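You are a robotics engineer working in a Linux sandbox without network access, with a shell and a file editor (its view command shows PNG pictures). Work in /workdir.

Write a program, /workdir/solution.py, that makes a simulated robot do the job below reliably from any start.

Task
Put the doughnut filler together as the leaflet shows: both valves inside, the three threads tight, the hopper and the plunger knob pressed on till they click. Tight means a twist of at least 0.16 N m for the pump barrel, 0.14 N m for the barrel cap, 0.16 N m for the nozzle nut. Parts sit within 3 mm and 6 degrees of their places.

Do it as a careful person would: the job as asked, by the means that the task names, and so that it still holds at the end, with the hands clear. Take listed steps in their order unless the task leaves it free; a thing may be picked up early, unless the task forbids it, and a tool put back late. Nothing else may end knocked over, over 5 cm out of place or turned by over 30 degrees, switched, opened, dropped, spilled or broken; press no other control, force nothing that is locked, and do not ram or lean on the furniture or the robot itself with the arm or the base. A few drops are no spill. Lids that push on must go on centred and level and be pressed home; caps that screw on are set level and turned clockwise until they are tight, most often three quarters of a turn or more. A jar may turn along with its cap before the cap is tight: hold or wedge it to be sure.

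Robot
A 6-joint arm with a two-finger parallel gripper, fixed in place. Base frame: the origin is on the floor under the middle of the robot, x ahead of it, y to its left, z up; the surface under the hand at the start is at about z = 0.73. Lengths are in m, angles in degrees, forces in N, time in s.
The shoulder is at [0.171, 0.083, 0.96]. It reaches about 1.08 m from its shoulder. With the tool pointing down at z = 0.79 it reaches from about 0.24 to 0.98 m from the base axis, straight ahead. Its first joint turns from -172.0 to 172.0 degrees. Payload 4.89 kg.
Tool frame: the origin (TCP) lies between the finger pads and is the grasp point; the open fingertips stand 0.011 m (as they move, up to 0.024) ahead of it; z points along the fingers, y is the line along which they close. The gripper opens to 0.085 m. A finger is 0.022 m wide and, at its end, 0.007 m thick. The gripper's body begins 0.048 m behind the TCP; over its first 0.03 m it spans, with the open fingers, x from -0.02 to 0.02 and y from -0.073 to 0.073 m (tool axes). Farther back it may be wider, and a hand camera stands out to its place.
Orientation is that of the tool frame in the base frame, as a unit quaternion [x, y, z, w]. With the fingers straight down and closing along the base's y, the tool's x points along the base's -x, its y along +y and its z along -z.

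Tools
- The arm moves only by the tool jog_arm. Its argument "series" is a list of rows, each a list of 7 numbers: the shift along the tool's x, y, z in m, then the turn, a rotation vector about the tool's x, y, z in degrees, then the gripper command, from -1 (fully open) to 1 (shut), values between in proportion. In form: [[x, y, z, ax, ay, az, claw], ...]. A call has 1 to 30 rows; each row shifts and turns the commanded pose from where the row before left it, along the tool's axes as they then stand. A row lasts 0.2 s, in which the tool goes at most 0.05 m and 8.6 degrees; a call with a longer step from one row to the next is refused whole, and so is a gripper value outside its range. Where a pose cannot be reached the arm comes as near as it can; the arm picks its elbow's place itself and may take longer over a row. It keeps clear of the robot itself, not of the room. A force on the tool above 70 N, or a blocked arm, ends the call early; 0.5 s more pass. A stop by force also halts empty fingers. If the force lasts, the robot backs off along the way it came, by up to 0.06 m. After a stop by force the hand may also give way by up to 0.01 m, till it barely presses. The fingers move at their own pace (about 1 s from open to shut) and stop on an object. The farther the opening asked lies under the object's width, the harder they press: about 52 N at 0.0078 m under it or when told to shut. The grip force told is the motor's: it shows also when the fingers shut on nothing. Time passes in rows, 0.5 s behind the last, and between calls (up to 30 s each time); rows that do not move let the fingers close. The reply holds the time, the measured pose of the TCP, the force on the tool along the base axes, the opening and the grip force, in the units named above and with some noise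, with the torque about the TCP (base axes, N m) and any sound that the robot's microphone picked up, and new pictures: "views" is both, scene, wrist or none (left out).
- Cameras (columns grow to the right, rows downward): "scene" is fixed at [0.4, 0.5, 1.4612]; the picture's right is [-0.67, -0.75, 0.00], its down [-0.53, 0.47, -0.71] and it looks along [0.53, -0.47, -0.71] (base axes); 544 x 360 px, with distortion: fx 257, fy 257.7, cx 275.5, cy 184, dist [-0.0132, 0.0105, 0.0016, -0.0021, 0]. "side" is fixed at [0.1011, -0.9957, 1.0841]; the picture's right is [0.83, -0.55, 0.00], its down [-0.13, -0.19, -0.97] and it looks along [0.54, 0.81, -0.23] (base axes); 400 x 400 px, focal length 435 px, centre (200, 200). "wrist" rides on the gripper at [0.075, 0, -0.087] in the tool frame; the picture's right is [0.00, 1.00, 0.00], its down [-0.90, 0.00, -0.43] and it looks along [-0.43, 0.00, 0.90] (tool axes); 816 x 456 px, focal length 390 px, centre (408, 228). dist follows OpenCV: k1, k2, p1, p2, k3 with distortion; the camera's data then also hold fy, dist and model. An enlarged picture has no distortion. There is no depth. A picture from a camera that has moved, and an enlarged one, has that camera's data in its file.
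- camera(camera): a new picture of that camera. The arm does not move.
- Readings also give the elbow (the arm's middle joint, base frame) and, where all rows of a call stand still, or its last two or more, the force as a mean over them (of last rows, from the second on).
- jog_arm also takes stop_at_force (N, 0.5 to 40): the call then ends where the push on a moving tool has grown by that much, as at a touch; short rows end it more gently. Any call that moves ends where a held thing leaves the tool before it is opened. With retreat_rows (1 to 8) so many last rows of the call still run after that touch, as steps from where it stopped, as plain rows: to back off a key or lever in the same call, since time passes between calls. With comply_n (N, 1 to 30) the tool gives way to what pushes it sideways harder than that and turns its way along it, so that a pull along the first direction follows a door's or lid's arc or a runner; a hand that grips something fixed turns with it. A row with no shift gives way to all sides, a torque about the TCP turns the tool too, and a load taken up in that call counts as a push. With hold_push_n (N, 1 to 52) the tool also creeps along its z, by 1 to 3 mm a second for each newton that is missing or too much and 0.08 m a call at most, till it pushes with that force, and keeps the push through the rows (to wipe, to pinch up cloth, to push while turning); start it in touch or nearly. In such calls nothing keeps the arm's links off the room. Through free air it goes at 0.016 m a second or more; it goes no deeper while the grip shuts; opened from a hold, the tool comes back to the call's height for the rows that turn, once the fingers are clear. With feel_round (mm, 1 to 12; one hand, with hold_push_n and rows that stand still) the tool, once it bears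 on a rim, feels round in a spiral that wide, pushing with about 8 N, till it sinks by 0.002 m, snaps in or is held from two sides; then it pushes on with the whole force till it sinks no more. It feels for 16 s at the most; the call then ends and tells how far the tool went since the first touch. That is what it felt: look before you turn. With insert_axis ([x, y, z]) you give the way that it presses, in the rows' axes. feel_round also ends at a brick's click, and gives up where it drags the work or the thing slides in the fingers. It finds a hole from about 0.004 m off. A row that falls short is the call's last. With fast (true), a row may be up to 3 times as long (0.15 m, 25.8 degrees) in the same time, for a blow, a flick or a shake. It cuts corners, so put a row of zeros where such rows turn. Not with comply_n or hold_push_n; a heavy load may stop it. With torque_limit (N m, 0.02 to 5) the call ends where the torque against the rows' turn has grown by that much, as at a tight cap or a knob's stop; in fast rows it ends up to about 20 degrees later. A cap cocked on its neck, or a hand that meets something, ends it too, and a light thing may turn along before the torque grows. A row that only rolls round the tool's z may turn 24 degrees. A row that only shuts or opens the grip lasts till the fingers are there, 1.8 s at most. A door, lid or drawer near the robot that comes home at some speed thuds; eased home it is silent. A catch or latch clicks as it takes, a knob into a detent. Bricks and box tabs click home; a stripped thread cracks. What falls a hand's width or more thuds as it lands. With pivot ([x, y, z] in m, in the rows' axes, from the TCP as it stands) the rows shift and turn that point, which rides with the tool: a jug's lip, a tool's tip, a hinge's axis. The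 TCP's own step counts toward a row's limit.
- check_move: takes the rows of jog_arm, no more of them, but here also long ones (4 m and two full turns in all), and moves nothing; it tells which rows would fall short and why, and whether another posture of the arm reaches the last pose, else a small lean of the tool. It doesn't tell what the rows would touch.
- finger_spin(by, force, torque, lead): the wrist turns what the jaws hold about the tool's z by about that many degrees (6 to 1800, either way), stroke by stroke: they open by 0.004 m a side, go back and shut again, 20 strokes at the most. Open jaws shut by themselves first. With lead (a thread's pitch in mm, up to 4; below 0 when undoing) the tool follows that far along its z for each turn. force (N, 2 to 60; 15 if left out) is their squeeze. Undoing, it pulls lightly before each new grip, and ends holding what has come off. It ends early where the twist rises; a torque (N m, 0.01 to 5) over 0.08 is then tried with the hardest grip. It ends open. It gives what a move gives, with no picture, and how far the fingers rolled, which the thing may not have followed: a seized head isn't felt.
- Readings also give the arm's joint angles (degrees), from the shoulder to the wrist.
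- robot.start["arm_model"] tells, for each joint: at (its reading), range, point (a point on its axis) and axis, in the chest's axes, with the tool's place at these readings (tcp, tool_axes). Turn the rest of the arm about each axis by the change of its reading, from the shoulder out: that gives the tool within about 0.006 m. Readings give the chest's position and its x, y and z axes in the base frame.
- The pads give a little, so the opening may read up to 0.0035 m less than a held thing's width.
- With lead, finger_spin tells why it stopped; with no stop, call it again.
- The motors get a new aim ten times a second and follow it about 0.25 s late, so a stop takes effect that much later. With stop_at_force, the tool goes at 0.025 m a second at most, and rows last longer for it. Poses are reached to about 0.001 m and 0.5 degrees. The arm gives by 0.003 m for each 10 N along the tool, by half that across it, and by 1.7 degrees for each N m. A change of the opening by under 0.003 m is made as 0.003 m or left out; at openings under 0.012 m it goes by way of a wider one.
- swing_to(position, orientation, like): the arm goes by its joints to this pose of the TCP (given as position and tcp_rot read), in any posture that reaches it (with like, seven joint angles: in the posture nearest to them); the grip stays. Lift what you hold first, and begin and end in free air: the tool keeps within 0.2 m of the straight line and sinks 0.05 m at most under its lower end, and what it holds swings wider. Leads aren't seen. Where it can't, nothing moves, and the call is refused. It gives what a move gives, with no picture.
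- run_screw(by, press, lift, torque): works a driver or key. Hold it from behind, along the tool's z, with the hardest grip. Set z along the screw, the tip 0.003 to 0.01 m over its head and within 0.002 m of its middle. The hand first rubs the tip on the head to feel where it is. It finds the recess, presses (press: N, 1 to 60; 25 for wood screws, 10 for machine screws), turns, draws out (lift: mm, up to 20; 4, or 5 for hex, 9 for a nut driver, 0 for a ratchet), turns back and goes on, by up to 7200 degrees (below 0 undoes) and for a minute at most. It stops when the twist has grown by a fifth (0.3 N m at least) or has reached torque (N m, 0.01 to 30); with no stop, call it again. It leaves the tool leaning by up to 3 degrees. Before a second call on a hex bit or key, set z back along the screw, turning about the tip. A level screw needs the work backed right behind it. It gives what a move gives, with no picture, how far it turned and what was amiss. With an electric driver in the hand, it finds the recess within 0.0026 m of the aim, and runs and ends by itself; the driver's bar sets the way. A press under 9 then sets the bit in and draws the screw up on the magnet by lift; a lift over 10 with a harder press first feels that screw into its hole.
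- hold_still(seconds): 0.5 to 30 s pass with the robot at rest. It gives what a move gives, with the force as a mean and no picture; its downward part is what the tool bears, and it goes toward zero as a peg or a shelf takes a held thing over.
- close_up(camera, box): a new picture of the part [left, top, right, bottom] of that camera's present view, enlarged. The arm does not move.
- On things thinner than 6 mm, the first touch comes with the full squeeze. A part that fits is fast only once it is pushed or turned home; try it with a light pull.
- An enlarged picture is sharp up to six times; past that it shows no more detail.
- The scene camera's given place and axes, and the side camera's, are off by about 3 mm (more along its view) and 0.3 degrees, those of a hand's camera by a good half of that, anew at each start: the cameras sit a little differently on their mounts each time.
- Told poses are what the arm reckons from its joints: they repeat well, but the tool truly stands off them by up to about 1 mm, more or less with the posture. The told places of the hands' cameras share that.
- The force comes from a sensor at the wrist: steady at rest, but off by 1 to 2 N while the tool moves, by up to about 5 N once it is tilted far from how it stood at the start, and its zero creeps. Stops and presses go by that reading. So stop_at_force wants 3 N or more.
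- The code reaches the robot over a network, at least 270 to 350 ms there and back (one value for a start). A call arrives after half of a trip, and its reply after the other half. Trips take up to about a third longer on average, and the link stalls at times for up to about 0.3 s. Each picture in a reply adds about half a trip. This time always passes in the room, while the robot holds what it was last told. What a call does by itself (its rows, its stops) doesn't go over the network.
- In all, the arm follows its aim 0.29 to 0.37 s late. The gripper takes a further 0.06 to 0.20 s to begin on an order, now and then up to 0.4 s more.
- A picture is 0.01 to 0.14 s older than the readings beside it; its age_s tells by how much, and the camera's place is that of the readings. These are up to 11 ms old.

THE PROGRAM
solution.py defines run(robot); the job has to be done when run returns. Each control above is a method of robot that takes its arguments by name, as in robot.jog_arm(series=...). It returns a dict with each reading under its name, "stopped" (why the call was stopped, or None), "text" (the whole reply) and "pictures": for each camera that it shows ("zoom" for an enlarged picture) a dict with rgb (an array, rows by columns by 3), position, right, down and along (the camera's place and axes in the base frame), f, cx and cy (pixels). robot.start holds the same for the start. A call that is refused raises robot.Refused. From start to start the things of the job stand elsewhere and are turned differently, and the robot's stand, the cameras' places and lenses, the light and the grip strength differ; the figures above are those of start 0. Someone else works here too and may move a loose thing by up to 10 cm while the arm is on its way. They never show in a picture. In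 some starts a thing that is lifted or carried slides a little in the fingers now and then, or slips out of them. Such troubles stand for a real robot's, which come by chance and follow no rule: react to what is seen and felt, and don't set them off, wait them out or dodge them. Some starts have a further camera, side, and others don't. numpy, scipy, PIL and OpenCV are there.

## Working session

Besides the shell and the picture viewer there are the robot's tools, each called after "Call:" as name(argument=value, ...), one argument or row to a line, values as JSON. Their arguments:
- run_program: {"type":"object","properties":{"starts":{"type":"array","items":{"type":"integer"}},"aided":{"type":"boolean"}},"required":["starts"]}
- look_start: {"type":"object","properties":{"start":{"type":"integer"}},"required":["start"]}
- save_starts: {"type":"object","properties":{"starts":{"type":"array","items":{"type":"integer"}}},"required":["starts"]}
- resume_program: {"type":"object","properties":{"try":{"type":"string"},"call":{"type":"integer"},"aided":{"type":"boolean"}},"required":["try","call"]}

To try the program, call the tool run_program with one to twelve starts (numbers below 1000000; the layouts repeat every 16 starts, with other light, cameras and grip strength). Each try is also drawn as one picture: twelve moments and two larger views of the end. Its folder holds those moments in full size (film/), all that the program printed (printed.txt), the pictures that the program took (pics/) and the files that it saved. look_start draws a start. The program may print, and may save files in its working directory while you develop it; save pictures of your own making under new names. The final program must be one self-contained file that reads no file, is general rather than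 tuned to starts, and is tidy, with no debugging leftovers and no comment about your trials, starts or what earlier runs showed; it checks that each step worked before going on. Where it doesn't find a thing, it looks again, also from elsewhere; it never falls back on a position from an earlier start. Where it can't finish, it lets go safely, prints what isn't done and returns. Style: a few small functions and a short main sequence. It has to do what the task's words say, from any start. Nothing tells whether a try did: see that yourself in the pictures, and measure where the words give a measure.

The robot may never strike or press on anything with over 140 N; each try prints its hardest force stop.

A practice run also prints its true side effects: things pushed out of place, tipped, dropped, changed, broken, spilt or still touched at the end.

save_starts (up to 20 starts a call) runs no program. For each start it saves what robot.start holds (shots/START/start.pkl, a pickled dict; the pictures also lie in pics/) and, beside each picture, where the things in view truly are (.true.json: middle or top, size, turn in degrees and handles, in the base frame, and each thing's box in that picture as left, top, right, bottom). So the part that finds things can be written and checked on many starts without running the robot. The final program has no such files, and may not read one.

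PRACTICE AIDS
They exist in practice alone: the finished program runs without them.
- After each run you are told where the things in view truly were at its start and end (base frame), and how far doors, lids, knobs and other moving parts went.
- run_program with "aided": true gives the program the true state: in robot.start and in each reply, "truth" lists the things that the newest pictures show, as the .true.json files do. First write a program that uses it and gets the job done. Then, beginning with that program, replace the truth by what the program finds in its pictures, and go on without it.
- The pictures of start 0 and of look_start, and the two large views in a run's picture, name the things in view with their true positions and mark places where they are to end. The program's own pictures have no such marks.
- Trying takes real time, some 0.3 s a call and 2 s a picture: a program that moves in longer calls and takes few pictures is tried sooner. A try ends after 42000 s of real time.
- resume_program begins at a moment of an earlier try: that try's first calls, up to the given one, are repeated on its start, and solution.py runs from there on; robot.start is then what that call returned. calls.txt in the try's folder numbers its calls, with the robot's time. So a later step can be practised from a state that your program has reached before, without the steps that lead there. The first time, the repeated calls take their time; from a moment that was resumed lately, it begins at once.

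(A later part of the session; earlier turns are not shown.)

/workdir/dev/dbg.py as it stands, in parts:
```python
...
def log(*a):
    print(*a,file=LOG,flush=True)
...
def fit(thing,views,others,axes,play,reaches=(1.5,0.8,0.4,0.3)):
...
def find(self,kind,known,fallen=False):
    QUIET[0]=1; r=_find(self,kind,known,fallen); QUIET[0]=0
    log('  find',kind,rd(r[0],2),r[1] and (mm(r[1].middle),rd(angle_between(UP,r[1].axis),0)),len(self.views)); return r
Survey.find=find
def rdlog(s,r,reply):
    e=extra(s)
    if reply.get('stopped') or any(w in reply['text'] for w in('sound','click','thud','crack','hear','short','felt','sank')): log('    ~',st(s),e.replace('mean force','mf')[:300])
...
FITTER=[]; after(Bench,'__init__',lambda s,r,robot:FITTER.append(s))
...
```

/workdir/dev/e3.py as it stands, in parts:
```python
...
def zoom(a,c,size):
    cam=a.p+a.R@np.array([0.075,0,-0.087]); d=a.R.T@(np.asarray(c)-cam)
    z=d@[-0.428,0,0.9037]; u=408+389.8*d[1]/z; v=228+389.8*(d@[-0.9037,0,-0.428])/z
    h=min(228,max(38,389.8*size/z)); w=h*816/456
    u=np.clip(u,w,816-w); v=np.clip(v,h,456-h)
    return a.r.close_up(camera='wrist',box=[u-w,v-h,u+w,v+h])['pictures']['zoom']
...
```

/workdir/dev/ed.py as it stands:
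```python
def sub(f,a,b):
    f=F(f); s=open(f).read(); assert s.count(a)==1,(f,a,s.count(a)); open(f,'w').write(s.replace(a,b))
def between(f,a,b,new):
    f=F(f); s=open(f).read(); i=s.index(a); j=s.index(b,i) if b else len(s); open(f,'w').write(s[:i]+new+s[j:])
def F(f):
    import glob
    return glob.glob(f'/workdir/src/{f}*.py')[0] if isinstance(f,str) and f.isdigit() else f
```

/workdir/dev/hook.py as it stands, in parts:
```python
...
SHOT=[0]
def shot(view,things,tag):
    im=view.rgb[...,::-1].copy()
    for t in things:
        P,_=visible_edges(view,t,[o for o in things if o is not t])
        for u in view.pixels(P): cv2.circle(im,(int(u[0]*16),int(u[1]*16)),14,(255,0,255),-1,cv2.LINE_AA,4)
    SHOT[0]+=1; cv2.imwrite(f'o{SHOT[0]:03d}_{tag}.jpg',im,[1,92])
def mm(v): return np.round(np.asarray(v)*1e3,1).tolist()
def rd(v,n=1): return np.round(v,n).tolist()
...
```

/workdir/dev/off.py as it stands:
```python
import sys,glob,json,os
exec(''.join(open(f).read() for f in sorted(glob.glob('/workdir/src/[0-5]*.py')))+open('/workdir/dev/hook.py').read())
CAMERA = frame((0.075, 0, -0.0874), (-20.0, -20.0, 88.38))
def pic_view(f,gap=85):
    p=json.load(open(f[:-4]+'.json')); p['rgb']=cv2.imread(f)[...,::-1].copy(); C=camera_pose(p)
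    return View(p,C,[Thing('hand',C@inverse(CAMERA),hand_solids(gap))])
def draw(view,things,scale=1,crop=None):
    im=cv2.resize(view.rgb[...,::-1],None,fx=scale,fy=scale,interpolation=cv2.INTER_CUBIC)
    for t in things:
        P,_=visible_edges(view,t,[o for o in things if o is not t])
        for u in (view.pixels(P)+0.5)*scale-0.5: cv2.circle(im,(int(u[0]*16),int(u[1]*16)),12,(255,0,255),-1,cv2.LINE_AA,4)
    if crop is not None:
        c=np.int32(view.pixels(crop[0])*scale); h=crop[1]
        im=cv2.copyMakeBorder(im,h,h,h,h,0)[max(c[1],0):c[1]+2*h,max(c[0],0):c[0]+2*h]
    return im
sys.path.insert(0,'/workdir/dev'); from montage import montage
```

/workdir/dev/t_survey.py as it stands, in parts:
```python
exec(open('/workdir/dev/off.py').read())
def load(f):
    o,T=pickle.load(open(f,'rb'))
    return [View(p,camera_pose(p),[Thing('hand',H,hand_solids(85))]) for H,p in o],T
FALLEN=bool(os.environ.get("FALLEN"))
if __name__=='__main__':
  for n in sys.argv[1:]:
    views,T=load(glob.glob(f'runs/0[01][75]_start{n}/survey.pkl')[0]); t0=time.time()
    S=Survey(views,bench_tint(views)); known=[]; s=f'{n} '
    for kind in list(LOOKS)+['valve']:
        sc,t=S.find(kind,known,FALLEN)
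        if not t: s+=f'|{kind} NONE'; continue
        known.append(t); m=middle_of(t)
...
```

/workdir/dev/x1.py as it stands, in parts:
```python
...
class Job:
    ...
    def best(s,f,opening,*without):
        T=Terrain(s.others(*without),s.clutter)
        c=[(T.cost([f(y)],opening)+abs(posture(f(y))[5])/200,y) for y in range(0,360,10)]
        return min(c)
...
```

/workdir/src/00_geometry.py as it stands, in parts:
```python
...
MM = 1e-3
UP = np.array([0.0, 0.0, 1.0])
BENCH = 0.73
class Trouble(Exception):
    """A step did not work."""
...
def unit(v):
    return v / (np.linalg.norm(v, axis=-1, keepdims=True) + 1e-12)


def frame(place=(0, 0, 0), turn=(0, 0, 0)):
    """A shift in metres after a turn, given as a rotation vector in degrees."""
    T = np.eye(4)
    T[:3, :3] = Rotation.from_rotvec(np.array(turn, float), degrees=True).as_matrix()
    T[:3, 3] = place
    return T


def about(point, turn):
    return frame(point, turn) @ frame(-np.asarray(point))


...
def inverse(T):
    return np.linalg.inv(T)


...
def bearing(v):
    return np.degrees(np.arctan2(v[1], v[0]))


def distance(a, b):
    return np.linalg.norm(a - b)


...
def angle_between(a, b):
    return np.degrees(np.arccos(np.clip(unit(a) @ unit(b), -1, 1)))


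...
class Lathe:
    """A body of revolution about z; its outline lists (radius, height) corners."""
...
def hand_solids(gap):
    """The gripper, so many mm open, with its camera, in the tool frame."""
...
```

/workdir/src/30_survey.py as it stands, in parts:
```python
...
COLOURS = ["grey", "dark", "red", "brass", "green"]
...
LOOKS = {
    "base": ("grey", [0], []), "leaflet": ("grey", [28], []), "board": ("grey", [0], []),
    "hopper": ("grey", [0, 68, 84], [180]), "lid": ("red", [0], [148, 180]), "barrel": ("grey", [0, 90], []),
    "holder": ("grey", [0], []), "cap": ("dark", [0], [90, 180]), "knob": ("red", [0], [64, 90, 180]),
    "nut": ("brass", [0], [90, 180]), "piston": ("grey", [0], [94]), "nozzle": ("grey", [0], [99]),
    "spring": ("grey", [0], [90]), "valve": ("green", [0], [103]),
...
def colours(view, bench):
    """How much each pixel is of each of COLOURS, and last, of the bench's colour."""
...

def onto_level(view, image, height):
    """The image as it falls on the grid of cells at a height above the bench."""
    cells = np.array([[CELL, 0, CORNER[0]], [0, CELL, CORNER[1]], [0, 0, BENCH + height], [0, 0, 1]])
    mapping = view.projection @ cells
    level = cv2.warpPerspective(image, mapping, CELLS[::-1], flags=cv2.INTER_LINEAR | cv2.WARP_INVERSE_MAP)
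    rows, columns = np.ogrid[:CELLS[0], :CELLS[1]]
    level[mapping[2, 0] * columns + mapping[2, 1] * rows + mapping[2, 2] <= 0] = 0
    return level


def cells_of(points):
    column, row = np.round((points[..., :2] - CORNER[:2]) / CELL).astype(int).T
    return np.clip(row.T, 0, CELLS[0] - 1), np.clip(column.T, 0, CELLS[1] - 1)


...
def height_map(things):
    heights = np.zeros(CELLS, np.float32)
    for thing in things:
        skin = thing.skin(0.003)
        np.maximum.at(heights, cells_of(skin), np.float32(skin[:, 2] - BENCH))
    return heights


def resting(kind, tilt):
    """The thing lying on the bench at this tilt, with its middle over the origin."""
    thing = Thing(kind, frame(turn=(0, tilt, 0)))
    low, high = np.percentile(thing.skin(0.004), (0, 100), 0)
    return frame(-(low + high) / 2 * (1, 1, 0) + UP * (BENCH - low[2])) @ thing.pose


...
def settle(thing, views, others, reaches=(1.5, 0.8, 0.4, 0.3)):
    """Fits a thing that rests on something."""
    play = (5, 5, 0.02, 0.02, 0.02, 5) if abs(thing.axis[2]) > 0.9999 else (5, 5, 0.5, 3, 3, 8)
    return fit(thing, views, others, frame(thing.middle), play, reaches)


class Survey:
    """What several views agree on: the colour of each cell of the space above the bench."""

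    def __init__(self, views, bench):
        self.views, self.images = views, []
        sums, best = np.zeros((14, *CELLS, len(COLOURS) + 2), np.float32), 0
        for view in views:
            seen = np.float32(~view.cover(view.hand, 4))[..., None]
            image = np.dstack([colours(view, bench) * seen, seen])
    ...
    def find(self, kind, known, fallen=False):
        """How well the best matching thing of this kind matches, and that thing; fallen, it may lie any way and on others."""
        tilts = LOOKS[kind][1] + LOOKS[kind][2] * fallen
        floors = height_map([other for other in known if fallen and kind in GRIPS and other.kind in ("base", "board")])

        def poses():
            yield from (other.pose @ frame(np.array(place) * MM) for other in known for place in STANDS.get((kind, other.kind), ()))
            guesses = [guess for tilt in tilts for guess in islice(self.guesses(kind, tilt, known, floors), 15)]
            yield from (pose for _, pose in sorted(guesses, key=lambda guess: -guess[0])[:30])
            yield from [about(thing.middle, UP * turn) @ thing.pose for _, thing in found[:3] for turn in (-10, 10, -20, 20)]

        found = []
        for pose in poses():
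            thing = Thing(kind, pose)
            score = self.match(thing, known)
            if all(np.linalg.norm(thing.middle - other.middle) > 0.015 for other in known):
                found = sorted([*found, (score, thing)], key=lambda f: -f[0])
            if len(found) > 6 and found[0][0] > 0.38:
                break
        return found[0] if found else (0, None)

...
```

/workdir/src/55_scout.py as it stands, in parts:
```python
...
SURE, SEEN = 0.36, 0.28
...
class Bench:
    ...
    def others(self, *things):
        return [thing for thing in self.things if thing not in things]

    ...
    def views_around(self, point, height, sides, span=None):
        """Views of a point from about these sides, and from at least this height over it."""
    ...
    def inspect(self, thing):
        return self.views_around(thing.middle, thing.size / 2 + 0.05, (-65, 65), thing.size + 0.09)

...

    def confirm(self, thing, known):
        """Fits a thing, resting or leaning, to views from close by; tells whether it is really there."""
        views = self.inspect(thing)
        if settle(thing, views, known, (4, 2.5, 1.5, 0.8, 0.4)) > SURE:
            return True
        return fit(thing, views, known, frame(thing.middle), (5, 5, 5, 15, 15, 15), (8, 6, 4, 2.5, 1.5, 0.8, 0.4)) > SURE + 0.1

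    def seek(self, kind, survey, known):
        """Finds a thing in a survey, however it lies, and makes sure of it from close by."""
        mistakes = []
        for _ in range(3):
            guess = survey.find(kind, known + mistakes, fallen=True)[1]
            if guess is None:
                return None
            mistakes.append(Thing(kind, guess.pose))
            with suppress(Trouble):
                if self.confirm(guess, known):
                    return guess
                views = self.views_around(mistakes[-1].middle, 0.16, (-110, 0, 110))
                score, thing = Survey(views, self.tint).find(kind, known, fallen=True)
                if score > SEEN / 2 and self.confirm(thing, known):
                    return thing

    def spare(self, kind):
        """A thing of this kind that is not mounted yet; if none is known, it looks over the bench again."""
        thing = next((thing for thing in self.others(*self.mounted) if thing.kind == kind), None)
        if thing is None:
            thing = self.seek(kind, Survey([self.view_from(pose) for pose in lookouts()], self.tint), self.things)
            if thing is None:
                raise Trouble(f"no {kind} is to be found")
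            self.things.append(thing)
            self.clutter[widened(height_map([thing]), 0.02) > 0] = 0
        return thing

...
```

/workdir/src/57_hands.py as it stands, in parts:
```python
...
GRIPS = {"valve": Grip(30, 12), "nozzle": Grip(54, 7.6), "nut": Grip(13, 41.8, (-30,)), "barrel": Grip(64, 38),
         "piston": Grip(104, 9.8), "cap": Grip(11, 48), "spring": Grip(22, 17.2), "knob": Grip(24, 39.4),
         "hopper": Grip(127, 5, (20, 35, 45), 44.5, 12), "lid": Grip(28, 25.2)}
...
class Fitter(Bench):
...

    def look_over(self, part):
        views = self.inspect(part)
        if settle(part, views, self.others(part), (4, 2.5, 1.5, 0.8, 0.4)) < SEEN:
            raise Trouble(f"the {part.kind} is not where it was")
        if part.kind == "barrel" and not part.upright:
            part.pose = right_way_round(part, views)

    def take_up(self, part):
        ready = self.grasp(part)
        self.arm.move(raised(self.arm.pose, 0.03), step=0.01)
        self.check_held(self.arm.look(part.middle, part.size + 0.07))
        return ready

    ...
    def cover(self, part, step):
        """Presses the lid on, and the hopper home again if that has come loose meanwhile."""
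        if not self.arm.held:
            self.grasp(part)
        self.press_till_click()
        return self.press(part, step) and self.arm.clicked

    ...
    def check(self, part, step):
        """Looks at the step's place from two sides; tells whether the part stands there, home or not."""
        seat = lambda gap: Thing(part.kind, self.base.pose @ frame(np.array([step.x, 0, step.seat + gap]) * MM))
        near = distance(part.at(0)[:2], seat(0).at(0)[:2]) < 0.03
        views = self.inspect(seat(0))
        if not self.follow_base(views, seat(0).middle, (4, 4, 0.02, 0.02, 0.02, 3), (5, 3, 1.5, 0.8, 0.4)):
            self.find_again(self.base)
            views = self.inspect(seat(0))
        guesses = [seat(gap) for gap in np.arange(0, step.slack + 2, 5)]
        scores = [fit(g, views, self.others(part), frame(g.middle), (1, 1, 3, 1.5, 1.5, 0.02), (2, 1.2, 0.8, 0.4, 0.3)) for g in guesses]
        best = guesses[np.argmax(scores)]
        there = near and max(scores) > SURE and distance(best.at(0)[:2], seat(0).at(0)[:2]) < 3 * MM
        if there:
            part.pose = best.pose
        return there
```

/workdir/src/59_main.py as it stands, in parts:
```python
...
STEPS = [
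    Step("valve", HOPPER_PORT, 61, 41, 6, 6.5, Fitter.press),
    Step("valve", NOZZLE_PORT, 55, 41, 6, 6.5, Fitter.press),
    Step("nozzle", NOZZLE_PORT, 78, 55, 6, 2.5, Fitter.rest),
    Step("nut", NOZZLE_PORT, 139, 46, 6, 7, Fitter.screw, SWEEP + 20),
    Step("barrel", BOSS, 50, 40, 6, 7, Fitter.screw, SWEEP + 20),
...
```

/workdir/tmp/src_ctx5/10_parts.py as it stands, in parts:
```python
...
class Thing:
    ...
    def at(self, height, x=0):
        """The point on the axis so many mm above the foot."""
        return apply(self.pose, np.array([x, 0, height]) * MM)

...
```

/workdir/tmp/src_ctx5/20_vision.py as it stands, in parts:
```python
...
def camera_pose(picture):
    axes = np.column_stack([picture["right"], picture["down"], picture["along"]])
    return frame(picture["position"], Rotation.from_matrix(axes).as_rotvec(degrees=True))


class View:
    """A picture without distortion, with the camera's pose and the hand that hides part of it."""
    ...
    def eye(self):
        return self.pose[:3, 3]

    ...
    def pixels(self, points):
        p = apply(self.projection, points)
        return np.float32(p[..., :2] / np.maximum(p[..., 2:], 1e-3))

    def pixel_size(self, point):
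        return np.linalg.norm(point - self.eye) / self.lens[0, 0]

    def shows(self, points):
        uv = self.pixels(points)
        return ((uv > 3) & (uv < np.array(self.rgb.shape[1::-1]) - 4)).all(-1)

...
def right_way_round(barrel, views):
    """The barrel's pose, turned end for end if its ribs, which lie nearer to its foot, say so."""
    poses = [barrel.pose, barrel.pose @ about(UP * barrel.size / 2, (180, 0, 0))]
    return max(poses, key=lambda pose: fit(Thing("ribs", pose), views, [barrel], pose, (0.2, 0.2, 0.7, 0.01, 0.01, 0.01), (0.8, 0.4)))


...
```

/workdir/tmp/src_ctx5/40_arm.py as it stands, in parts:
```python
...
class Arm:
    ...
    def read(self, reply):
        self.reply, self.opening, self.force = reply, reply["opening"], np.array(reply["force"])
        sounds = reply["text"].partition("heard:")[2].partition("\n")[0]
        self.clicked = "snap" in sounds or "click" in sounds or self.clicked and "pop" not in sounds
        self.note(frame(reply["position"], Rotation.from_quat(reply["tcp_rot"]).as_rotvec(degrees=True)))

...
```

```bash
cd /workdir && grep -A60 "DROP valve \[651" runs/024_start129/log.txt | grep "find" | cut -c1-100; ls runs/024_start129/film | tail -5; cat dev/montage.py | head -20; python3 - <<'EOF'
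exec(open('/workdir/dev/off.py').read())
def crops(run,point,n=12,first=0,last=10**9,half=0.06,out='tmp/c.png'):
    ims=[]
    for f in sorted(glob.glob(f'runs/{run}/pics/*wrist.png')+glob.glob(f'runs/{run}/pics/*zoom.png')):
        k=int(os.path.basename(f).split('_')[0])
        if not first<=k<=last: continue
        v=pic_view(f)
        if v.shows(np.array(point)):
            c=v.pixels(np.array(point)); h=half/v.pixel_size(np.array(point)); M=np.array([[120/h,0,120-c[0]*120/h],[0,120/h,120-c[1]*120/h]])
            im=cv2.warpAffine(v.rgb[...,::-1].copy(),M,(240,240),flags=cv2.INTER_CUBIC); cv2.putText(im,str(k),(2,14),0,0.5,(0,255,255),1); ims.append(im)
    ims=ims[-n:]; ims+=[ims[0]*0]*(-len(ims)%6); cv2.imwrite(out,np.vstack([np.hstack(ims[i:i+6]) for i in range(0,len(ims),6)]))
import inspect
open('dev/crops.py','w').write('''exec(open('/workdir/dev/off.py').read())
def crops(run,point,n=12,first=0,last=10**9,half=0.06,out='tmp/c.png'):
    ims=[]
    for f in sorted(glob.glob(f'runs/{run}/pics/*wrist.png')+glob.glob(f'runs/{run}/pics/*zoom.png'),key=lambda f:int(os.path.basename(f).split('_')[0])):
        k=int(os.path.basename(f).split('_')[0])
        if not first<=k<=last: continue
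        v=pic_view(f)
        if v.shows(np.array(point)):
            c=v.pixels(np.array(point)); h=half/v.pixel_size(np.array(point)); M=np.array([[120/h,0,120-c[0]*120/h],[0,120/h,120-c[1]*120/h]])
            im=cv2.warpAffine(v.rgb[...,::-1].copy(),M,(240,240),flags=cv2.INTER_CUBIC); cv2.putText(im,str(k),(2,14),0,0.5,(0,255,255),1); ims.append(im)
    ims=ims[-n:]; ims+=[ims[0]*0]*(-len(ims)%6); cv2.imwrite(out,np.vstack([np.hstack(ims[i:i+6]) for i in range(0,len(ims),6)]))
''')
crops('024_start129',(0.65,0.208,0.74),n=12)
print(sorted(os.listdir('runs/024_start129/pics'))[-3:])
EOF
```

```text
  find valve 0.35 ([519.9, -92.5, 808.9], 0.0) 4
  find valve 0.29 ([554.8, -352.2, 739.4], 105.0) 3
  find valve 0.34 ([494.4, -165.7, 749.1], 104.0) 4
  find valve 0.26 ([523.7, -65.2, 747.6], 111.0) 3
  find valve 0.28 ([644.1, 205.9, 739.0], 95.0) 4
  find valve 0.26 ([642.5, 208.2, 739.2], 102.0) 3
  find valve 0.25 ([646.5, 214.2, 748.0], 0.0) 18
  find valve 0.22 ([661.9, 72.8, 752.0], 0.0) 3
  find valve 0.28 ([486.6, -74.2, 749.4], 110.0) 18
  find valve 0.29 ([664.1, 65.5, 752.0], 0.0) 3
  find valve 0.24 ([522.8, -120.9, 808.9], 0.0) 18
  find valve 0.2 ([663.5, 68.6, 752.0], 0.0) 3
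  !! find_again the valve is not to be found
07_412s.png
08_577s.png
09_755s.png
10_839s.png
11_934s.png
import sys,cv2,numpy as np
def montage(files,out,cols,scale=1.0,labels=None):
    ims=[cv2.imread(f) if isinstance(f,str) else f for f in files]
    ims=[cv2.resize(i,None,fx=scale,fy=scale,interpolation=cv2.INTER_AREA if scale<1 else cv2.INTER_CUBIC) for i in ims]
    h=max(i.shape[0] for i in ims);w=max(i.shape[1] for i in ims)
    rows=(len(ims)+cols-1)//cols
    M=np.zeros((rows*h,cols*w,3),np.uint8)
    for k,i in enumerate(ims):
        y,x=k//cols*h,k%cols*w
        M[y:y+i.shape[0],x:x+i.shape[1]]=i
        if labels: cv2.putText(M,str(labels[k]),(x+4,y+16),0,0.5,(0,255,255),1)
    cv2.imwrite(out,M)
if __name__=='__main__':
    montage(sys.argv[4:],sys.argv[1],int(sys.argv[2]),float(sys.argv[3]),[f.split('/')[-1][:-4] for f in sys.argv[4:]])
['484_zoom.png', '487_zoom.json', '487_zoom.png']
```

View /workdir/tmp/c.png

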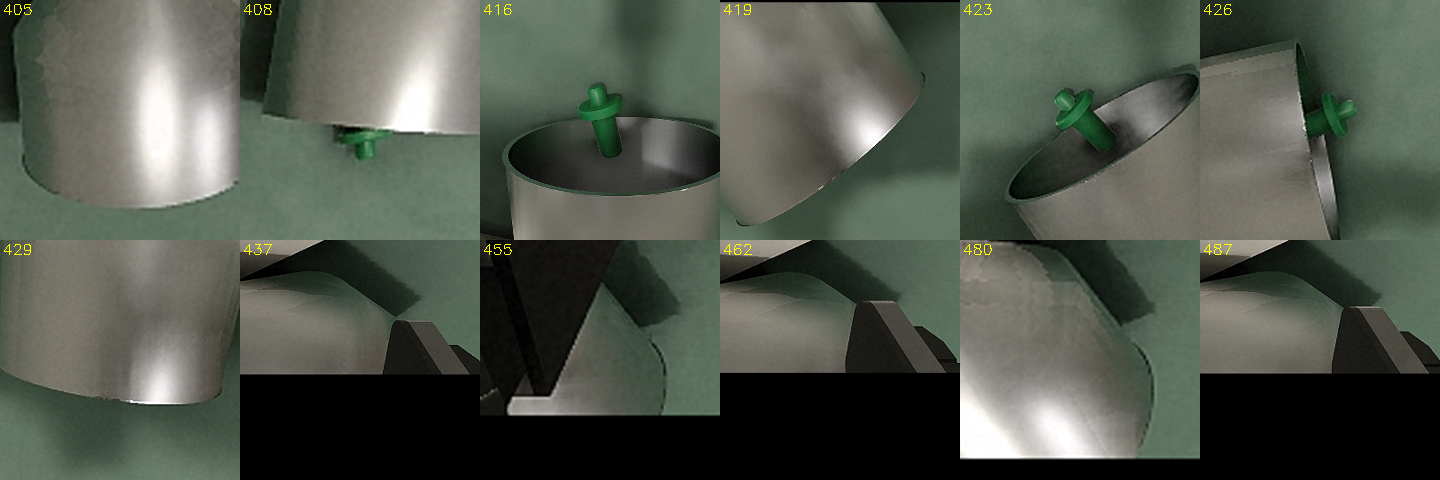

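```bash
cd /workdir && for s in 120 125; do echo == $s; grep -A75 "DROP nut" runs/024_start$s/log.txt | grep -v "check 0\.\|test drop\|push\|~\|check_held\|insert 0\.\|turn" | cut -c1-110 | head -20; done; echo == 124; grep -A75 "DROP hopper" runs/024_start124/log.txt | grep -v "check 0\." | cut -c1-110 | head -16;  echo == 126; grep -A12 "DROP spring" runs/024_start126/log.txt | grep -v "check 0\." | cut -c1-110; echo; grep -h "DROP" runs/024*/log.txt | cut -c1-80
```

```text
== 120
  DROP nut [669.8, -286.2, 70.5] tilt 9.0 base-rel [119.0, -63.2]
CHECK nut False 16.5 tilt 9.0 t491 z122.4 F[-0.3, 0.9, 1.2] w85.3/0
  find nut 0.35 ([680.9, -294.0, 738.0], 180.0) 4
   fit#29 nut confirm 0.26 moved [-0.3, -0.6, -0.0] 0.0 tilt 180.0 z 16.0
   fit#30 nut confirm 0.33 moved [-1.6, 0.6, 6.0] 4.6 tilt 175.4 z 22.0
  find nut 0.4 ([678.1, -293.2, 738.0], 180.0) 3
   fit#31 nut confirm 0.36 moved [-0.1, -0.1, -0.0] 0.0 tilt 180.0 z 16.0
   fit#32 nut look_over 0.39 moved [0.2, -0.4, -0.0] 0.0 tilt 180.0 z 16.0
   fit#33 nut grasp 0.38 moved [-0.5, 0.4, -0.0] 0.0 tilt 180.0 z 16.0
   fit#34 nut grasp 0.45 moved [0.3, -0.4, 0.0] 0.0 tilt 179.9 z 16.1
 grasp nut t623 z26.2 F[-0.9, -0.5, 0.8] w41.6/43 inhand [-0.6, -0.4, 15.1] lean 50.0
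 lower gap -0.7 off [-0.0, -0.4] tilt 90.0 t649 z30.8 F[-0.1, 1.6, 4.1] w41.6/44
   fit#38 nut look_over 0.41 moved [-2.8, 1.5, 0.0] 1.6 tilt 91.2 z 20.9
   fit#39 nut grasp 0.38 moved [-1.6, 0.2, 0.0] 3.5 tilt 89.1 z 21.0
   fit#40 nut grasp 0.6 moved [0.2, 0.8, 0.0] 0.0 tilt 89.1 z 20.8
 grasp nut t692 z33.4 F[-0.5, -0.4, 1.2] w41.2/43 inhand [10.8, 0.1, 25.0] lean 39.0
 lower gap 0.3 off [0.3, 0.5] tilt 0.0 t719 z24.8 F[-0.3, 3.3, 3.6] w41.2/44
   fit#44 nut look_over 0.55 moved [0.3, 0.9, 0.0] 0.0 tilt 0.0 z 0.0
   fit#45 nut grasp 0.73 moved [-0.2, -0.2, -0.0] 0.0 tilt 0.0 z 0.0
   fit#46 nut grasp 0.69 moved [0.3, -0.2, 0.0] 0.0 tilt 0.0 z -0.2
== 125
  DROP nut [599.1, -334.0, 71.8] tilt 15.0 base-rel [137.6, 20.4]
CHECK nut False 18.1 tilt 14.9 t515 z122.4 F[-0.4, -0.3, 0.8] w85.2/0
  find nut 0.39 ([607.0, -361.0, 738.0], 180.0) 4
   fit#28 nut confirm 0.41 moved [0.2, 0.8, -0.0] 0.0 tilt 180.0 z 16.0
   fit#29 nut look_over 0.37 moved [0.3, -0.1, -0.0] 0.0 tilt 180.0 z 16.0
   fit#30 nut grasp 0.42 moved [-0.5, 0.7, -0.0] 0.0 tilt 180.0 z 16.0
   fit#31 nut grasp 0.45 moved [-0.6, 0.1, -0.0] 0.0 tilt 179.9 z 16.2
 grasp nut t614 z26.4 F[1.0, -1.7, 1.7] w42.0/45 inhand [-0.4, -0.2, 15.4] lean 50.0
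 lower gap -0.3 off [0.2, -0.1] tilt 90.0 t647 z31.0 F[0.0, 0.1, 1.4] w42.0/45
   fit#35 nut look_over 0.69 moved [-4.7, 0.1, -0.2] 0.2 tilt 90.1 z 20.7
   fit#36 nut grasp 0.57 moved [-0.6, 0.1, 0.3] 0.5 tilt 89.7 z 21.0
   fit#37 nut grasp 0.55 moved [-0.1, 0.6, -0.0] 0.0 tilt 89.7 z 20.9
 grasp nut t689 z32.9 F[-1.4, 0.5, 0.5] w40.3/45 inhand [-10.3, -0.5, 21.9] lean 35.0
 lower gap 1.3 off [-0.6, 0.2] tilt 0.0 t717 z22.0 F[-0.2, 0.1, 2.6] w40.3/46
   fit#40 nut look_over 0.58 moved [0.6, 0.8, 0.0] 0.0 tilt 0.0 z 0.0
   fit#41 nut grasp 0.71 moved [-0.1, -0.4, 0.0] 0.0 tilt 0.0 z 0.0
   fit#42 nut grasp 0.64 moved [-0.5, 0.1, 0.0] 0.0 tilt 0.0 z 0.2
 grasp nut t759 z27.6 F[-1.0, -0.1, 1.8] w41.5/46 inhand [-6.9, -0.2, 27.6] lean 30.0
 lower gap 11.9 off [0.4, 0.5] tilt 0.0 t787 z85.2 F[-1.6, 1.0, 1.4] w41.5/47
 lower gap 12.0 off [0.4, 0.6] tilt 0.0 t853 z85.3 F[-1.3, 0.8, 1.7] w41.5/47
== 124
  DROP hopper [692.4, 64.0, 103.8] tilt 32.0 base-rel [-192.0, 63.7]
  !! insert test drop
CHECK hopper False -2.0 tilt 32.3 t2520 z232.1 F[-0.8, -0.3, 0.1] w85.1/0
  find board 0.64 ([647.6, 89.7, 739.0], 0.0) 4
   fit#137 board confirm 0.66 moved [-0.1, 0.1, 0.0] 0.0 tilt 0.0 z 0.0
  find hopper 0.2 ([768.9, 139.9, 772.5], 66.0) 4
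   fit#138 hopper confirm 0.14 moved [-3.0, 2.3, -0.5] 2.3 tilt 65.3 z 15.5
   fit#139 hopper confirm 0.12 moved [-3.2, 0.8, 1.3] 2.1 tilt 64.4 z 16.9
  find hopper 0.16 ([773.9, 132.0, 770.7], 72.0) 3
   fit#140 hopper confirm 0.11 moved [1.6, 2.6, 3.6] 3.6 tilt 75.0 z 23.7
   fit#141 hopper confirm 0.16 moved [3.2, 4.5, 5.4] 12.4 tilt 85.2 z 29.1
  find hopper 0.17 ([623.5, 100.7, 789.0], 60.0) 4
   fit#142 hopper confirm 0.1 moved [-2.8, 1.4, -0.7] 1.1 tilt 58.9 z 25.4
   fit#143 hopper confirm 0.11 moved [1.8, -1.3, -9.6] 6.4 tilt 52.7 z 15.8
  find hopper 0.23 ([788.8, 142.0, 772.3], 54.0) 3
   fit#144 hopper confirm 0.12 moved [-4.8, -2.4, -3.3] 3.4 tilt 50.3 z 0.1
== 126
  DROP spring [632.1, -177.7, 198.0] tilt 0.0 base-rel [-29.2, -7.0]
  !! insert test drop
CHECK spring False 62.0 tilt 0.3 t2413 z193.2 F[-2.0, 0.8, 0.8] w85.3/0
  find spring 0.35 ([712.0, -237.8, 738.3], 85.0) 4
   fit#129 spring confirm 0.33 moved [0.3, -0.4, -1.3] 7.5 tilt 82.9 z 5.7
   fit#130 spring confirm 0.38 moved [0.5, -2.1, -0.2] 9.2 tilt 80.0 z 5.6
  find spring 0.39 ([666.1, -270.5, 746.8], 96.0) 3
   fit#131 spring confirm 0.24 moved [-0.5, -0.8, -0.9] 3.1 tilt 92.5 z 17.4
   fit#132 spring confirm 0.53 moved [0.8, -0.5, -7.9] 4.8 tilt 87.8 z 9.5
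   fit#133 spring look_over 0.34 moved [-0.6, 0.7, -0.3] 1.4 tilt 86.7 z 9.2
  !! grasp there is no room to take the spring

  DROP nozzle [492.2, -348.0, 76.3] tilt 0.0 base-rel [-68.1, -84.6]
  DROP nut [669.8, -286.2, 70.5] tilt 9.0 base-rel [119.0, -63.2]
  DROP valve [339.9, -158.0, 93.1] tilt 0.0 base-rel [72.4, -0.3]
  DROP valve [552.8, -114.4, 97.5] tilt 0.0 base-rel [-134.8, -17.9]
  DROP valve [570.6, -320.8, 92.5] tilt 0.0 base-rel [71.6, -0.4]
  DROP valve [603.8, -355.9, 91.7] tilt 0.0 base-rel [55.8, 19.8]
  DROP valve [615.4, -161.2, 91.0] tilt 0.0 base-rel [30.6, -20.9]
  DROP nozzle [637.4, -203.3, 140.6] tilt 0.0 base-rel [73.4, 0.4]
  DROP cap [606.8, -320.0, 55.9] tilt 0.0 base-rel [189.7, -33.3]
  DROP spring [648.6, -191.4, 196.4] tilt 0.0 base-rel [62.1, 11.8]
  DROP knob [550.2, -214.4, 100.1] tilt 0.0 base-rel [81.8, -87.2]
  DROP hopper [692.4, 64.0, 103.8] tilt 32.0 base-rel [-192.0, 63.7]
  DROP nozzle [602.2, -366.3, 106.1] tilt 1.0 base-rel [169.7, 23.3]
  DROP nut [599.1, -334.0, 71.8] tilt 15.0 base-rel [137.6, 20.4]
  DROP barrel [413.4, -325.8, 67.5] tilt 0.0 base-rel [128.3, -166.0]
  DROP cap [641.0, -173.2, 166.9] tilt 0.0 base-rel [-23.3, 62.5]
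  DROP spring [589.8, -354.0, 96.2] tilt 0.0 base-rel [157.5, 11.4]
  DROP knob [545.9, -284.5, 171.0] tilt 0.0 base-rel [88.2, -32.6]
  DROP valve [622.7, -234.8, 99.4] tilt 0.0 base-rel [-87.0, -0.2]
  DROP barrel [543.7, -361.6, 61.2] tilt 35.0 base-rel [-216.8, 75.0]
  DROP piston [692.0, -315.0, 118.6] tilt 0.0 base-rel [-164.3, -72.2]
  DROP spring [632.1, -177.7, 198.0] tilt 0.0 base-rel [-29.2, -7.0]
  DROP valve [514.2, -109.8, 99.5] tilt 0.0 base-rel [-88.2, 0.0]
  DROP valve [651.7, 188.6, 131.0] tilt 0.0 base-rel [16.1, 311.6]
```

```bash
cd /workdir && python3 - <<'EOF'
exec(open('/workdir/dev/crops.py').read())
crops('024_start124',(0.732,0.114,0.785),n=200,half=0.12,out='tmp/c.png')
im=cv2.imread('tmp/c.png'); im=im[-480:-240]
import subprocess,re
ims=[]
for run,pat in (('024_start120','nut_confirm'),('024_start125','nut_confirm'),('024_start126','spring_confirm')):
    for f in sorted(glob.glob(f'runs/{run}/o*{pat}.jpg'))[:2]:
        x=cv2.imread(f); h,w=x.shape[:2]; x=cv2.resize(x[h//2-150:h//2+150,w//2-150:w//2+150],(240,240),interpolation=cv2.INTER_AREA); cv2.putText(x,f[-24:-4],(2,14),0,0.45,(0,255,255),1); ims.append(x)
ims+=[ims[0]*0]*(6-len(ims))
cv2.imwrite('tmp/c.png',np.vstack([im,np.hstack(ims)]))
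EOF
```

```text
(no output)
```

View /workdir/tmp/c.png

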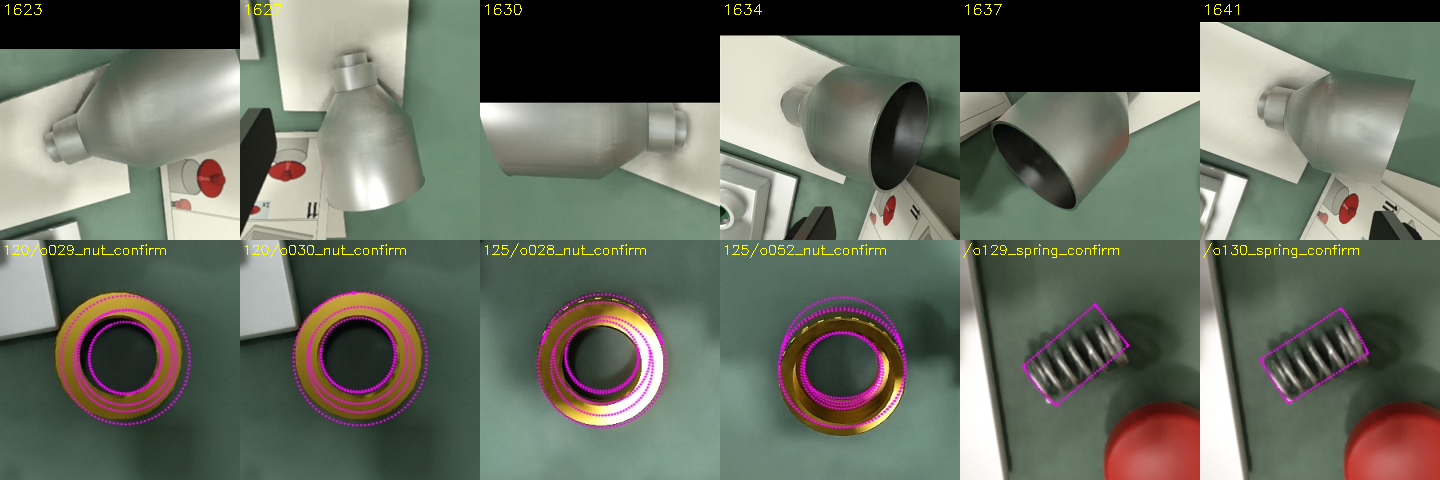

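```bash
cd /workdir && cat runs/024_start121/pics/$(ls runs/024_start121/pics | grep zoom.json | tail -1) | tr -d ' \n' | cut -c1-600; echo; sed -n '100,106p' runs/024_start121/calls.txt | cut -c1-150; ls runs/024_start121/pics | grep png | tail -12 | tr '\n' ' '; grep -n "close_up\|camera" runs/024_start121/calls.txt | tail -4 | cut -c1-120
```

```text
{"position":[0.2888,-0.1797,0.9443],"right":[-0.3962,0.9182,-0.0007],"down":[0.828,0.3577,0.4318],"along":[0.3967,0.1705,-0.902],"f":596.4,"cx":408.8,"cy":289.2,"age_s":0.044}

100 225.2 s jog_arm
101 226.4 s jog_arm
102 227.7 s jog_arm
103 228.9 s jog_arm
104 230.2 s jog_arm
105 231.3 s jog_arm
106 233.3 s jog_arm
247_zoom.png 262_zoom.png 265_zoom.png 269_zoom.png 284_zoom.png 288_zoom.png 292_zoom.png 305_zoom.png 308_zoom.png 312_zoom.png 327_zoom.png 330_zoom.png 266:266 546.2 s close_up
270:270 556.3 s close_up
284:284 582.1 s close_up
287:287 588.8 s close_up
```

```bash
cd /workdir && cat >> dev/off.py <<'EOF'
def timed_pics(run):
    ts=[float(l.split()[1]) for l in open(f'runs/{run}/calls.txt') if l.split()[-1] in('camera','close_up')]
    fs=sorted([f for f in glob.glob(f'runs/{run}/pics/*.png') if not os.path.basename(f).startswith('000_')],key=lambda f:int(os.path.basename(f).split('_')[0]))
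    assert len(ts)==len(fs),(len(ts),len(fs)); return list(zip(ts,fs))
def run_view(f,S,gap=85):
    p=json.load(open(f[:-4]+'.json')); p['rgb']=cv2.imread(f)[...,::-1].copy(); H=camera_pose(p)@inverse(S['camera'])
    return View(p,H@S['mount']@S['camera'],[Thing('hand',H,hand_solids(gap))])
def run_state(run,n=None):
    fs=sorted(glob.glob(f'runs/{run}/state*.pkl'),key=lambda f:int(f.split('state')[1][:-4]))
    return pickle.load(open(fs[-1] if n is None else fs[n],'rb'))
EOF
cat > dev/t_colour.py <<'EOF'
exec(open('/workdir/dev/off.py').read())
import re
res={}
for d in sorted(glob.glob('runs/02[034]_start*')):
    run=d[5:]; P=timed_pics(run); n=0
    for l in open(d+'/log.txt'):
        if l.startswith('STATE'): n=int(l.split()[1]); S=run_state(run,n)
        if l.startswith('CHECK') and LOOKS[l.split()[1]][0]!='grey':
            t=float(re.search(r' t(\d+)',l).group(1)); views=[run_view(f,S) for tt,f in P if tt<t+3][-2:]
            step=STEPS[n]; th=Thing(step.kind,S['things'][0][1]@frame(np.array([step.x,0,step.seat])*MM))
            k=COLOURS.index(LOOKS[th.kind][0]); sh=np.mean([colours(v,S['tint'])[v.cover([th],0),k].mean() for v in views])
            res.setdefault((th.kind,l.split()[2]),[]).append(round(float(sh),2))
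for k,v in sorted(res.items()): v=sorted(v); print(k,len(v),v if len(v)<12 else (v[:30:2] if k[0]=='valve' else v[:4],v[-2:]))
EOF
python3 dev/t_colour.py
```

```text
('cap', 'False') 4 [0.23, 0.27, 0.42, 0.45]
('cap', 'True') 21 ([0.77, 0.78, 0.8, 0.8], [0.9, 0.91])
('knob', 'False') 8 [0.0, 0.0, 0.0, 0.0, 0.0, 0.0, 0.0, 0.0]
('knob', 'True') 18 ([0.97, 0.98, 0.98, 0.99], [1.0, 1.0])
('lid', 'False') 2 [0.0, 0.0]
('lid', 'True') 17 ([0.98, 0.98, 0.99, 0.99], [0.99, 1.0])
('nut', 'False') 11 [0.0, 0.01, 0.03, 0.04, 0.17, 0.18, 0.18, 0.18, 0.18, 0.19, 0.19]
('nut', 'True') 21 ([0.47, 0.49, 0.49, 0.5], [0.54, 0.55])
('valve', 'False') 13 ([0.0, 0.0, 0.0, 0.0, 0.0, 0.0, 0.8], [0.0, 0.8])
('valve', 'True') 73 ([0.0, 0.0, 0.0, 0.0, 0.0, 0.0, 0.0, 0.0, 0.0, 0.0, 0.0, 0.0, 0.86, 0.87, 0.88], [0.98, 0.99])
```

```bash
cd /workdir && cat > dev/t_marks.py <<'EOF'
exec(open('/workdir/dev/off.py').read())
import re
MARKS={'nut':[(16.6,0)],'cap':[(19.4,0)],'knob':[(12,0),(5,0)]}
def locate(kind,views,tint,tilt):
    # crude: the zoom views are centred on the thing
    A=np.zeros((3,3));b=np.zeros(3)
    for v in views:
        d=unit(v.pose[:3,:3]@inverse(v.lens)@np.array([408,228,1.])); M=np.eye(3)-np.outer(d,d); A+=M; b+=M@v.eye
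    p=np.linalg.solve(A,b); best=None
    for yaw in (range(0,360,15) if tilt%180 else [0]):
        t=Thing(kind,frame(p*(1,1,0),UP*yaw)@resting(kind,tilt)); s=settle(t,views,[],(6,4,2.5,1.5,0.8,0.4))
        if best is None or s>best[0]: best=(s,t)
    return best
for run,kind in (('024_start120','nut'),('024_start125','nut'),('024_start124','cap'),('024_start125','cap'),('023_start115','cap'),('023_start127','knob'),('024_start124','knob'),('024_start125','knob')):
    S=run_state(run,0); P=timed_pics(run); L=open(f'runs/{run}/log.txt').read().split('\n'); t0=0; done=0
    for i,l in enumerate(L):
        if f' {kind} look_over' in l or (f' {kind} confirm' in l and run[:3]=='023' ) or (kind!='nut' and f' {kind} confirm' in l and ' find' in L[i-1]):
            num=int(re.search(r'fit#(\d+)',l).group(1)); o=cv2.imread(glob.glob(f'runs/{run}/o{num:03d}_{kind}*')[0]).astype(int)
            nxt=next(float(m.group(1)) for x in L[i:] if (m:=re.search(r' t(\d+) ',x))); prv=next(float(m.group(1)) for x in L[i::-1] if (m:=re.search(r' t(\d+) ',x)))
            c=[k for k,(t,f) in enumerate(P) if prv-1<t<nxt and 'zoom' in f]
            k=min(c,key=lambda k:np.abs(cv2.imread(P[k][1]).astype(int)-o).mean()); views=[run_view(P[j][1],S) for j in (k,k+1)]
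            tilt=float(l.split('tilt')[1].split()[0]); tilt=90 if 40<tilt<140 else 0
            s,t=locate(kind,views,S['tint'],tilt); out=f'{run[-3:]} #{num} {kind} logged T{l.split("tilt")[1].split()[0]}:'
            for pose in (t.pose,about(t.middle,t.pose[:3,1]*180)@t.pose):
                x=Thing(kind,pose); s=settle(x,views,[],(2.5,1.5,0.8,0.4))
                m=fit(Thing('m',x.pose,[Lathe([(0,z),(r,z)]) for r,z in MARKS[kind]]),views,[x],x.pose,(0.2,0.2,0.5,0.01,0.01,0.01),(0.8,0.4))
                out+=f'  T{angle_between(UP,x.axis):.0f} all {s:.2f} mark {m:.2f}'
            print(out,flush=True); done+=1
            if done>6: break
EOF
python3 dev/t_marks.py
```

```text
120 #32 nut logged T180.0:  T0 all 0.78 mark 0.55  T180 all 0.40 mark 0.08
120 #38 nut logged T91.2:  T90 all 0.74 mark 0.68  T90 all 0.58 mark 0.34
120 #44 nut logged T0.0:  T0 all 0.56 mark 0.17  T180 all 0.67 mark 0.63
120 #100 nut logged T180.0:  T0 all 0.35 mark 0.07  T180 all 0.35 mark 0.33
120 #106 nut logged T88.0:  T88 all 0.59 mark 0.32  T92 all 0.50 mark 0.26
120 #113 nut logged T0.0:  T0 all 0.20 mark 0.18  T180 all 0.16 mark 0.12
120 #117 nut logged T88.4:  T89 all 0.65 mark 0.37  T91 all 0.59 mark 0.00
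125 #29 nut logged T180.0:  T0 all 0.83 mark 0.39  T180 all 0.37 mark 0.07
125 #35 nut logged T90.1:  T89 all 0.44 mark 0.41  T92 all 0.36 mark 0.00
125 #40 nut logged T0.0:  T0 all 0.57 mark 0.19  T180 all 0.71 mark 0.65
125 #64 nut logged T180.0:  T0 all 0.63 mark 0.22  T180 all 0.72 mark 0.72
125 #69 nut logged T90.2:  T90 all 0.76 mark 0.63  T91 all 0.69 mark 0.35
125 #74 nut logged T0.0:  T0 all 0.78 mark 0.57  T180 all 0.42 mark 0.08
124 #85 cap logged T0.0:  T0 all 0.76 mark 0.00  T180 all 0.37 mark 0.05
125 #127 cap logged T0.0:  T0 all 0.81 mark 0.00  T180 all 0.37 mark 0.03
115 #63 cap logged T0.0:  T0 all 0.68 mark 0.00  T180 all 0.42 mark 0.12
127 #87 knob logged T53.0:  T88 all 0.26 mark 0.40  T91 all 0.21 mark 0.25
127 #88 knob logged T180.0:  T0 all 0.27 mark 0.00  T180 all 0.67 mark 0.64
127 #89 knob logged T180.0:  T0 all 0.30 mark 0.00  T180 all 0.64 mark 0.65
127 #94 knob logged T180.0:  T0 all 0.24 mark 0.00  T180 all 0.61 mark 0.59
127 #101 knob logged T55.3:  T88 all 0.24 mark 0.28  T91 all 0.19 mark 0.22
127 #102 knob logged T180.0:  T0 all 0.27 mark 0.00  T180 all 0.60 mark 0.62
127 #103 knob logged T180.0:  T0 all 0.27 mark 0.00  T180 all 0.65 mark 0.62
124 #110 knob logged T180.0:  T0 all 0.31 mark 0.00  T180 all 0.60 mark 0.63
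124 #111 knob logged T180.0:  T0 all 0.30 mark 0.00  T180 all 0.63 mark 0.65
124 #116 knob logged T92.4:  T98 all 0.52 mark 0.54  T78 all 0.23 mark 0.32
124 #121 knob logged T0.0:  T0 all 0.66 mark 0.00  T180 all 0.25 mark 0.07
125 #153 knob logged T55.2:  T88 all 0.29 mark 0.38  T91 all 0.23 mark 0.23
125 #155 knob logged T180.0:  T0 all 0.28 mark 0.00  T180 all 0.59 mark 0.63
125 #156 knob logged T180.0:  T0 all 0.29 mark 0.00  T180 all 0.60 mark 0.60
125 #161 knob logged T94.1:  T99 all 0.59 mark 0.57  T80 all 0.26 mark 0.26
125 #166 knob logged T0.0:  T0 all 0.70 mark 0.00  T180 all 0.28 mark 0.10
```

```bash
cd /workdir && cat > /tmp/e.py <<'EOF'
exec(open('/workdir/dev/ed.py').read())
sub('30','''def onto_level(''','''def has_colour(thing, views, bench):
    """Whether the thing's colour, unless that is grey, shows at its place in the views."""
    colour = COLOURS.index(LOOKS[thing.kind][0])
    return not colour or np.concatenate([colours(view, bench)[view.cover([thing], 0), colour] for view in views]).mean() > 0.27


def onto_level(''')
sub('30','''def resting(''','''def floors_of(things):
    return height_map([thing for thing in things if thing.kind in ("base", "board")])


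def resting(''')
sub('30','''        floors = height_map([other for other in known if fallen and kind in GRIPS and other.kind in ("base", "board")])
''','''        floors = floors_of(known if fallen and kind in GRIPS else [])
''')
sub('30','''class Survey:''','''def settle_any_way(thing, views, others):
    """Fits a thing that may have toppled, turned over or come to lean on something."""
    floors, heading = floors_of(others), bearing(thing.axis)
    place = thing.middle * (1, 1, 0) + UP * floors[cells_of(thing.middle)]
    rests = {(tilt, heading + turn * (tilt % 180 > 0)) for tilt in sum(LOOKS[thing.kind][1:], []) for turn in (0, 180)}
    poses = [thing.pose, *(frame(place, UP * turn) @ resting(thing.kind, tilt) for tilt, turn in rests if thing.kind in GRIPS)]
    guesses = [Thing(thing.kind, pose) for pose in poses]
    scores = [settle(guess, views, others, (4, 2.5, 1.5, 0.8, 0.4)) for guess in guesses]
    leaning = Thing(thing.kind, guesses[np.argmax(scores)].pose)
    score = fit(leaning, views, others, frame(leaning.middle), (5, 5, 5, 15, 15, 15), (8, 6, 4, 2.5, 1.5, 0.8, 0.4)) - 0.12
    skin = leaning.skin(0.004)
    scores.append(score * (np.mean(skin[:, 2] < BENCH + floors[cells_of(skin)] - 3 * MM) < 0.03))
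    thing.pose = [*guesses, leaning][np.argmax(scores)].pose
    if thing.kind == "barrel" and not thing.upright:
        thing.pose = right_way_round(thing, views)
    return max(scores)


class Survey:''')
between('55','    def confirm','    def spare','''    def confirm(self, thing, known):
        """Fits a thing to views from close by; tells how well it matches."""
        views = self.inspect(thing)
        return settle_any_way(thing, views, known) * has_colour(thing, views, self.tint)

    def seek(self, kind, survey, known):
        """Finds a thing in a survey, however it lies, and makes sure of it from close by."""
        tried, found = [], [(SEEN, None)]
        while len(tried) < 3 and found[0][0] < SURE and (guess := survey.find(kind, known + tried, fallen=True)[1]):
            tried.append(Thing(kind, guess.pose))
            with suppress(Trouble):
                found.append((self.confirm(guess, known), guess))
                if found[-1][0] < SURE:
                    views = self.views_around(tried[-1].middle, 0.16, (-110, 0, 110))
                    score, guess = Survey(views, self.tint).find(kind, known, fallen=True)
                    if score > SEEN / 2:
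                        found.append((self.confirm(guess, known), guess))
            found.sort(key=lambda pair: -pair[0])
        return found[0][1]

''')
between('57','    def look_over','    def take_up','''    def look_over(self, part):
        if self.confirm(part, self.others(part)) < SEEN:
            raise Trouble(f"the {part.kind} is not where it was")

''')
sub('57','''        there = near and max(scores) > SURE and distance(best.at(0)[:2], seat(0).at(0)[:2]) < 3 * MM
''','''        centred = distance(best.at(0)[:2], seat(0).at(0)[:2]) < 3 * MM
        there = near and centred and max(scores) > SURE and has_colour(best, views, self.tint)
''')
sub('dev/dbg.py','def rdlog','''_saw=settle_any_way
def settle_any_way(thing,views,others):
    QUIET[0]=1; p0=thing.middle; sc=_saw(thing,views,others); QUIET[0]=0; shot(views[0],[thing],thing.kind+'_confirm')
    log(f'   fit#{SHOT[0]}',thing.kind,'confirm',rd(sc,2),'at',mm(thing.middle),'moved',mm(distance(p0,thing.middle)),'tilt',rd(angle_between(UP,thing.axis)),'colour',has_colour(thing,views,FITTER[0].tint)); return sc
def rdlog''')
EOF
python3 /tmp/e.py && cat > dev/t_lean.py <<'EOF'
exec(open('/workdir/dev/off.py').read())
run='024_start124'; S=run_state(run); P=[f for t,f in timed_pics(run) if t>2521]
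print([os.path.basename(f)[:-4] for f in P[:24]])
known=[Thing(*t) for t in S['things'] if t[0]!='hopper']
views=[run_view(f,S) for f in P[:4]]; sv=Survey(views,S['tint']); truth=np.array([0.732,0.114,0.785])
for tilt in (0,68,84,180):
    G=list(islice(sv.guesses('hopper',tilt,known,floors_of(known)),200))
    print(tilt,[(i,round(float(s),2),rd(distance(Thing('hopper',p).middle,truth)*1e3,0),rd(bearing(p[:3,2]),0)) for i,(s,p) in enumerate(G) if i<3 or distance(Thing('hopper',p).middle,truth)<0.015][:9])
best=max(((fit(t:=Thing('hopper',frame(truth,UP*y)@frame(turn=(0,tl,0))@frame(-UP*0.0655)),views,known,frame(truth),(5,5,5,15,15,15),(8,6,4,2.5,1.5,1)),t) for y in range(0,360,15) for tl in (75,90,105)),key=lambda p:p[0])
t=best[1]; print(best[0],mm(t.middle),angle_between(UP,t.axis),bearing(t.axis)); pickle.dump(t.pose,open('tmp/lean.pkl','wb'))
ims=[np.hstack([draw(v,[t],1,(truth,110)),draw(View(dict(rgb=np.uint8(colours(v,S['tint'])[...,[0,5,1]]*255),f=v.lens[0,0],cx=v.lens[0,2]+.5,cy=v.lens[1,2]+.5),v.pose,v.hand),[],1,(truth,110))]) for v in views]
cv2.imwrite('tmp/c.png',np.vstack([np.hstack(ims[:2]),np.hstack(ims[2:])]))
EOF
python3 dev/t_lean.py
```

```text
['1434_wrist', '1437_wrist', '1440_wrist', '1443_wrist', '1449_zoom', '1452_zoom', '1456_zoom', '1459_zoom', '1463_wrist', '1466_wrist', '1469_wrist', '1473_zoom', '1476_zoom', '1480_zoom', '1483_zoom', '1487_wrist', '1490_wrist', '1493_wrist', '1498_zoom', '1501_zoom', '1505_zoom', '1508_zoom', '1512_wrist', '1515_wrist']
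0 [(0, 0.41, 30.0, 0.0), (1, 0.37, 54.0, 0.0), (2, 0.35, 34.0, 0.0)]
68 [(0, 0.49, 46.0, -108.0), (1, 0.44, 49.0, -93.0), (2, 0.43, 55.0, -108.0), (19, 0.38, 10.0, 8.0), (28, 0.37, 8.0, 23.0), (112, 0.27, 12.0, -9.0), (157, 0.25, 9.0, 38.0), (181, 0.24, 13.0, 76.0), (195, 0.23, 11.0, 0.0)]
84 [(0, 0.47, 45.0, -93.0), (1, 0.44, 39.0, -100.0), (2, 0.43, 39.0, 122.0)]
180 [(0, 0.23, 236.0, 0.0), (1, 0.2, 285.0, 0.0), (2, 0.2, 220.0, 0.0)]
0.6155261468257829 [732.7, 114.3, 785.6] 63.578732716258436 14.207850334653779
```

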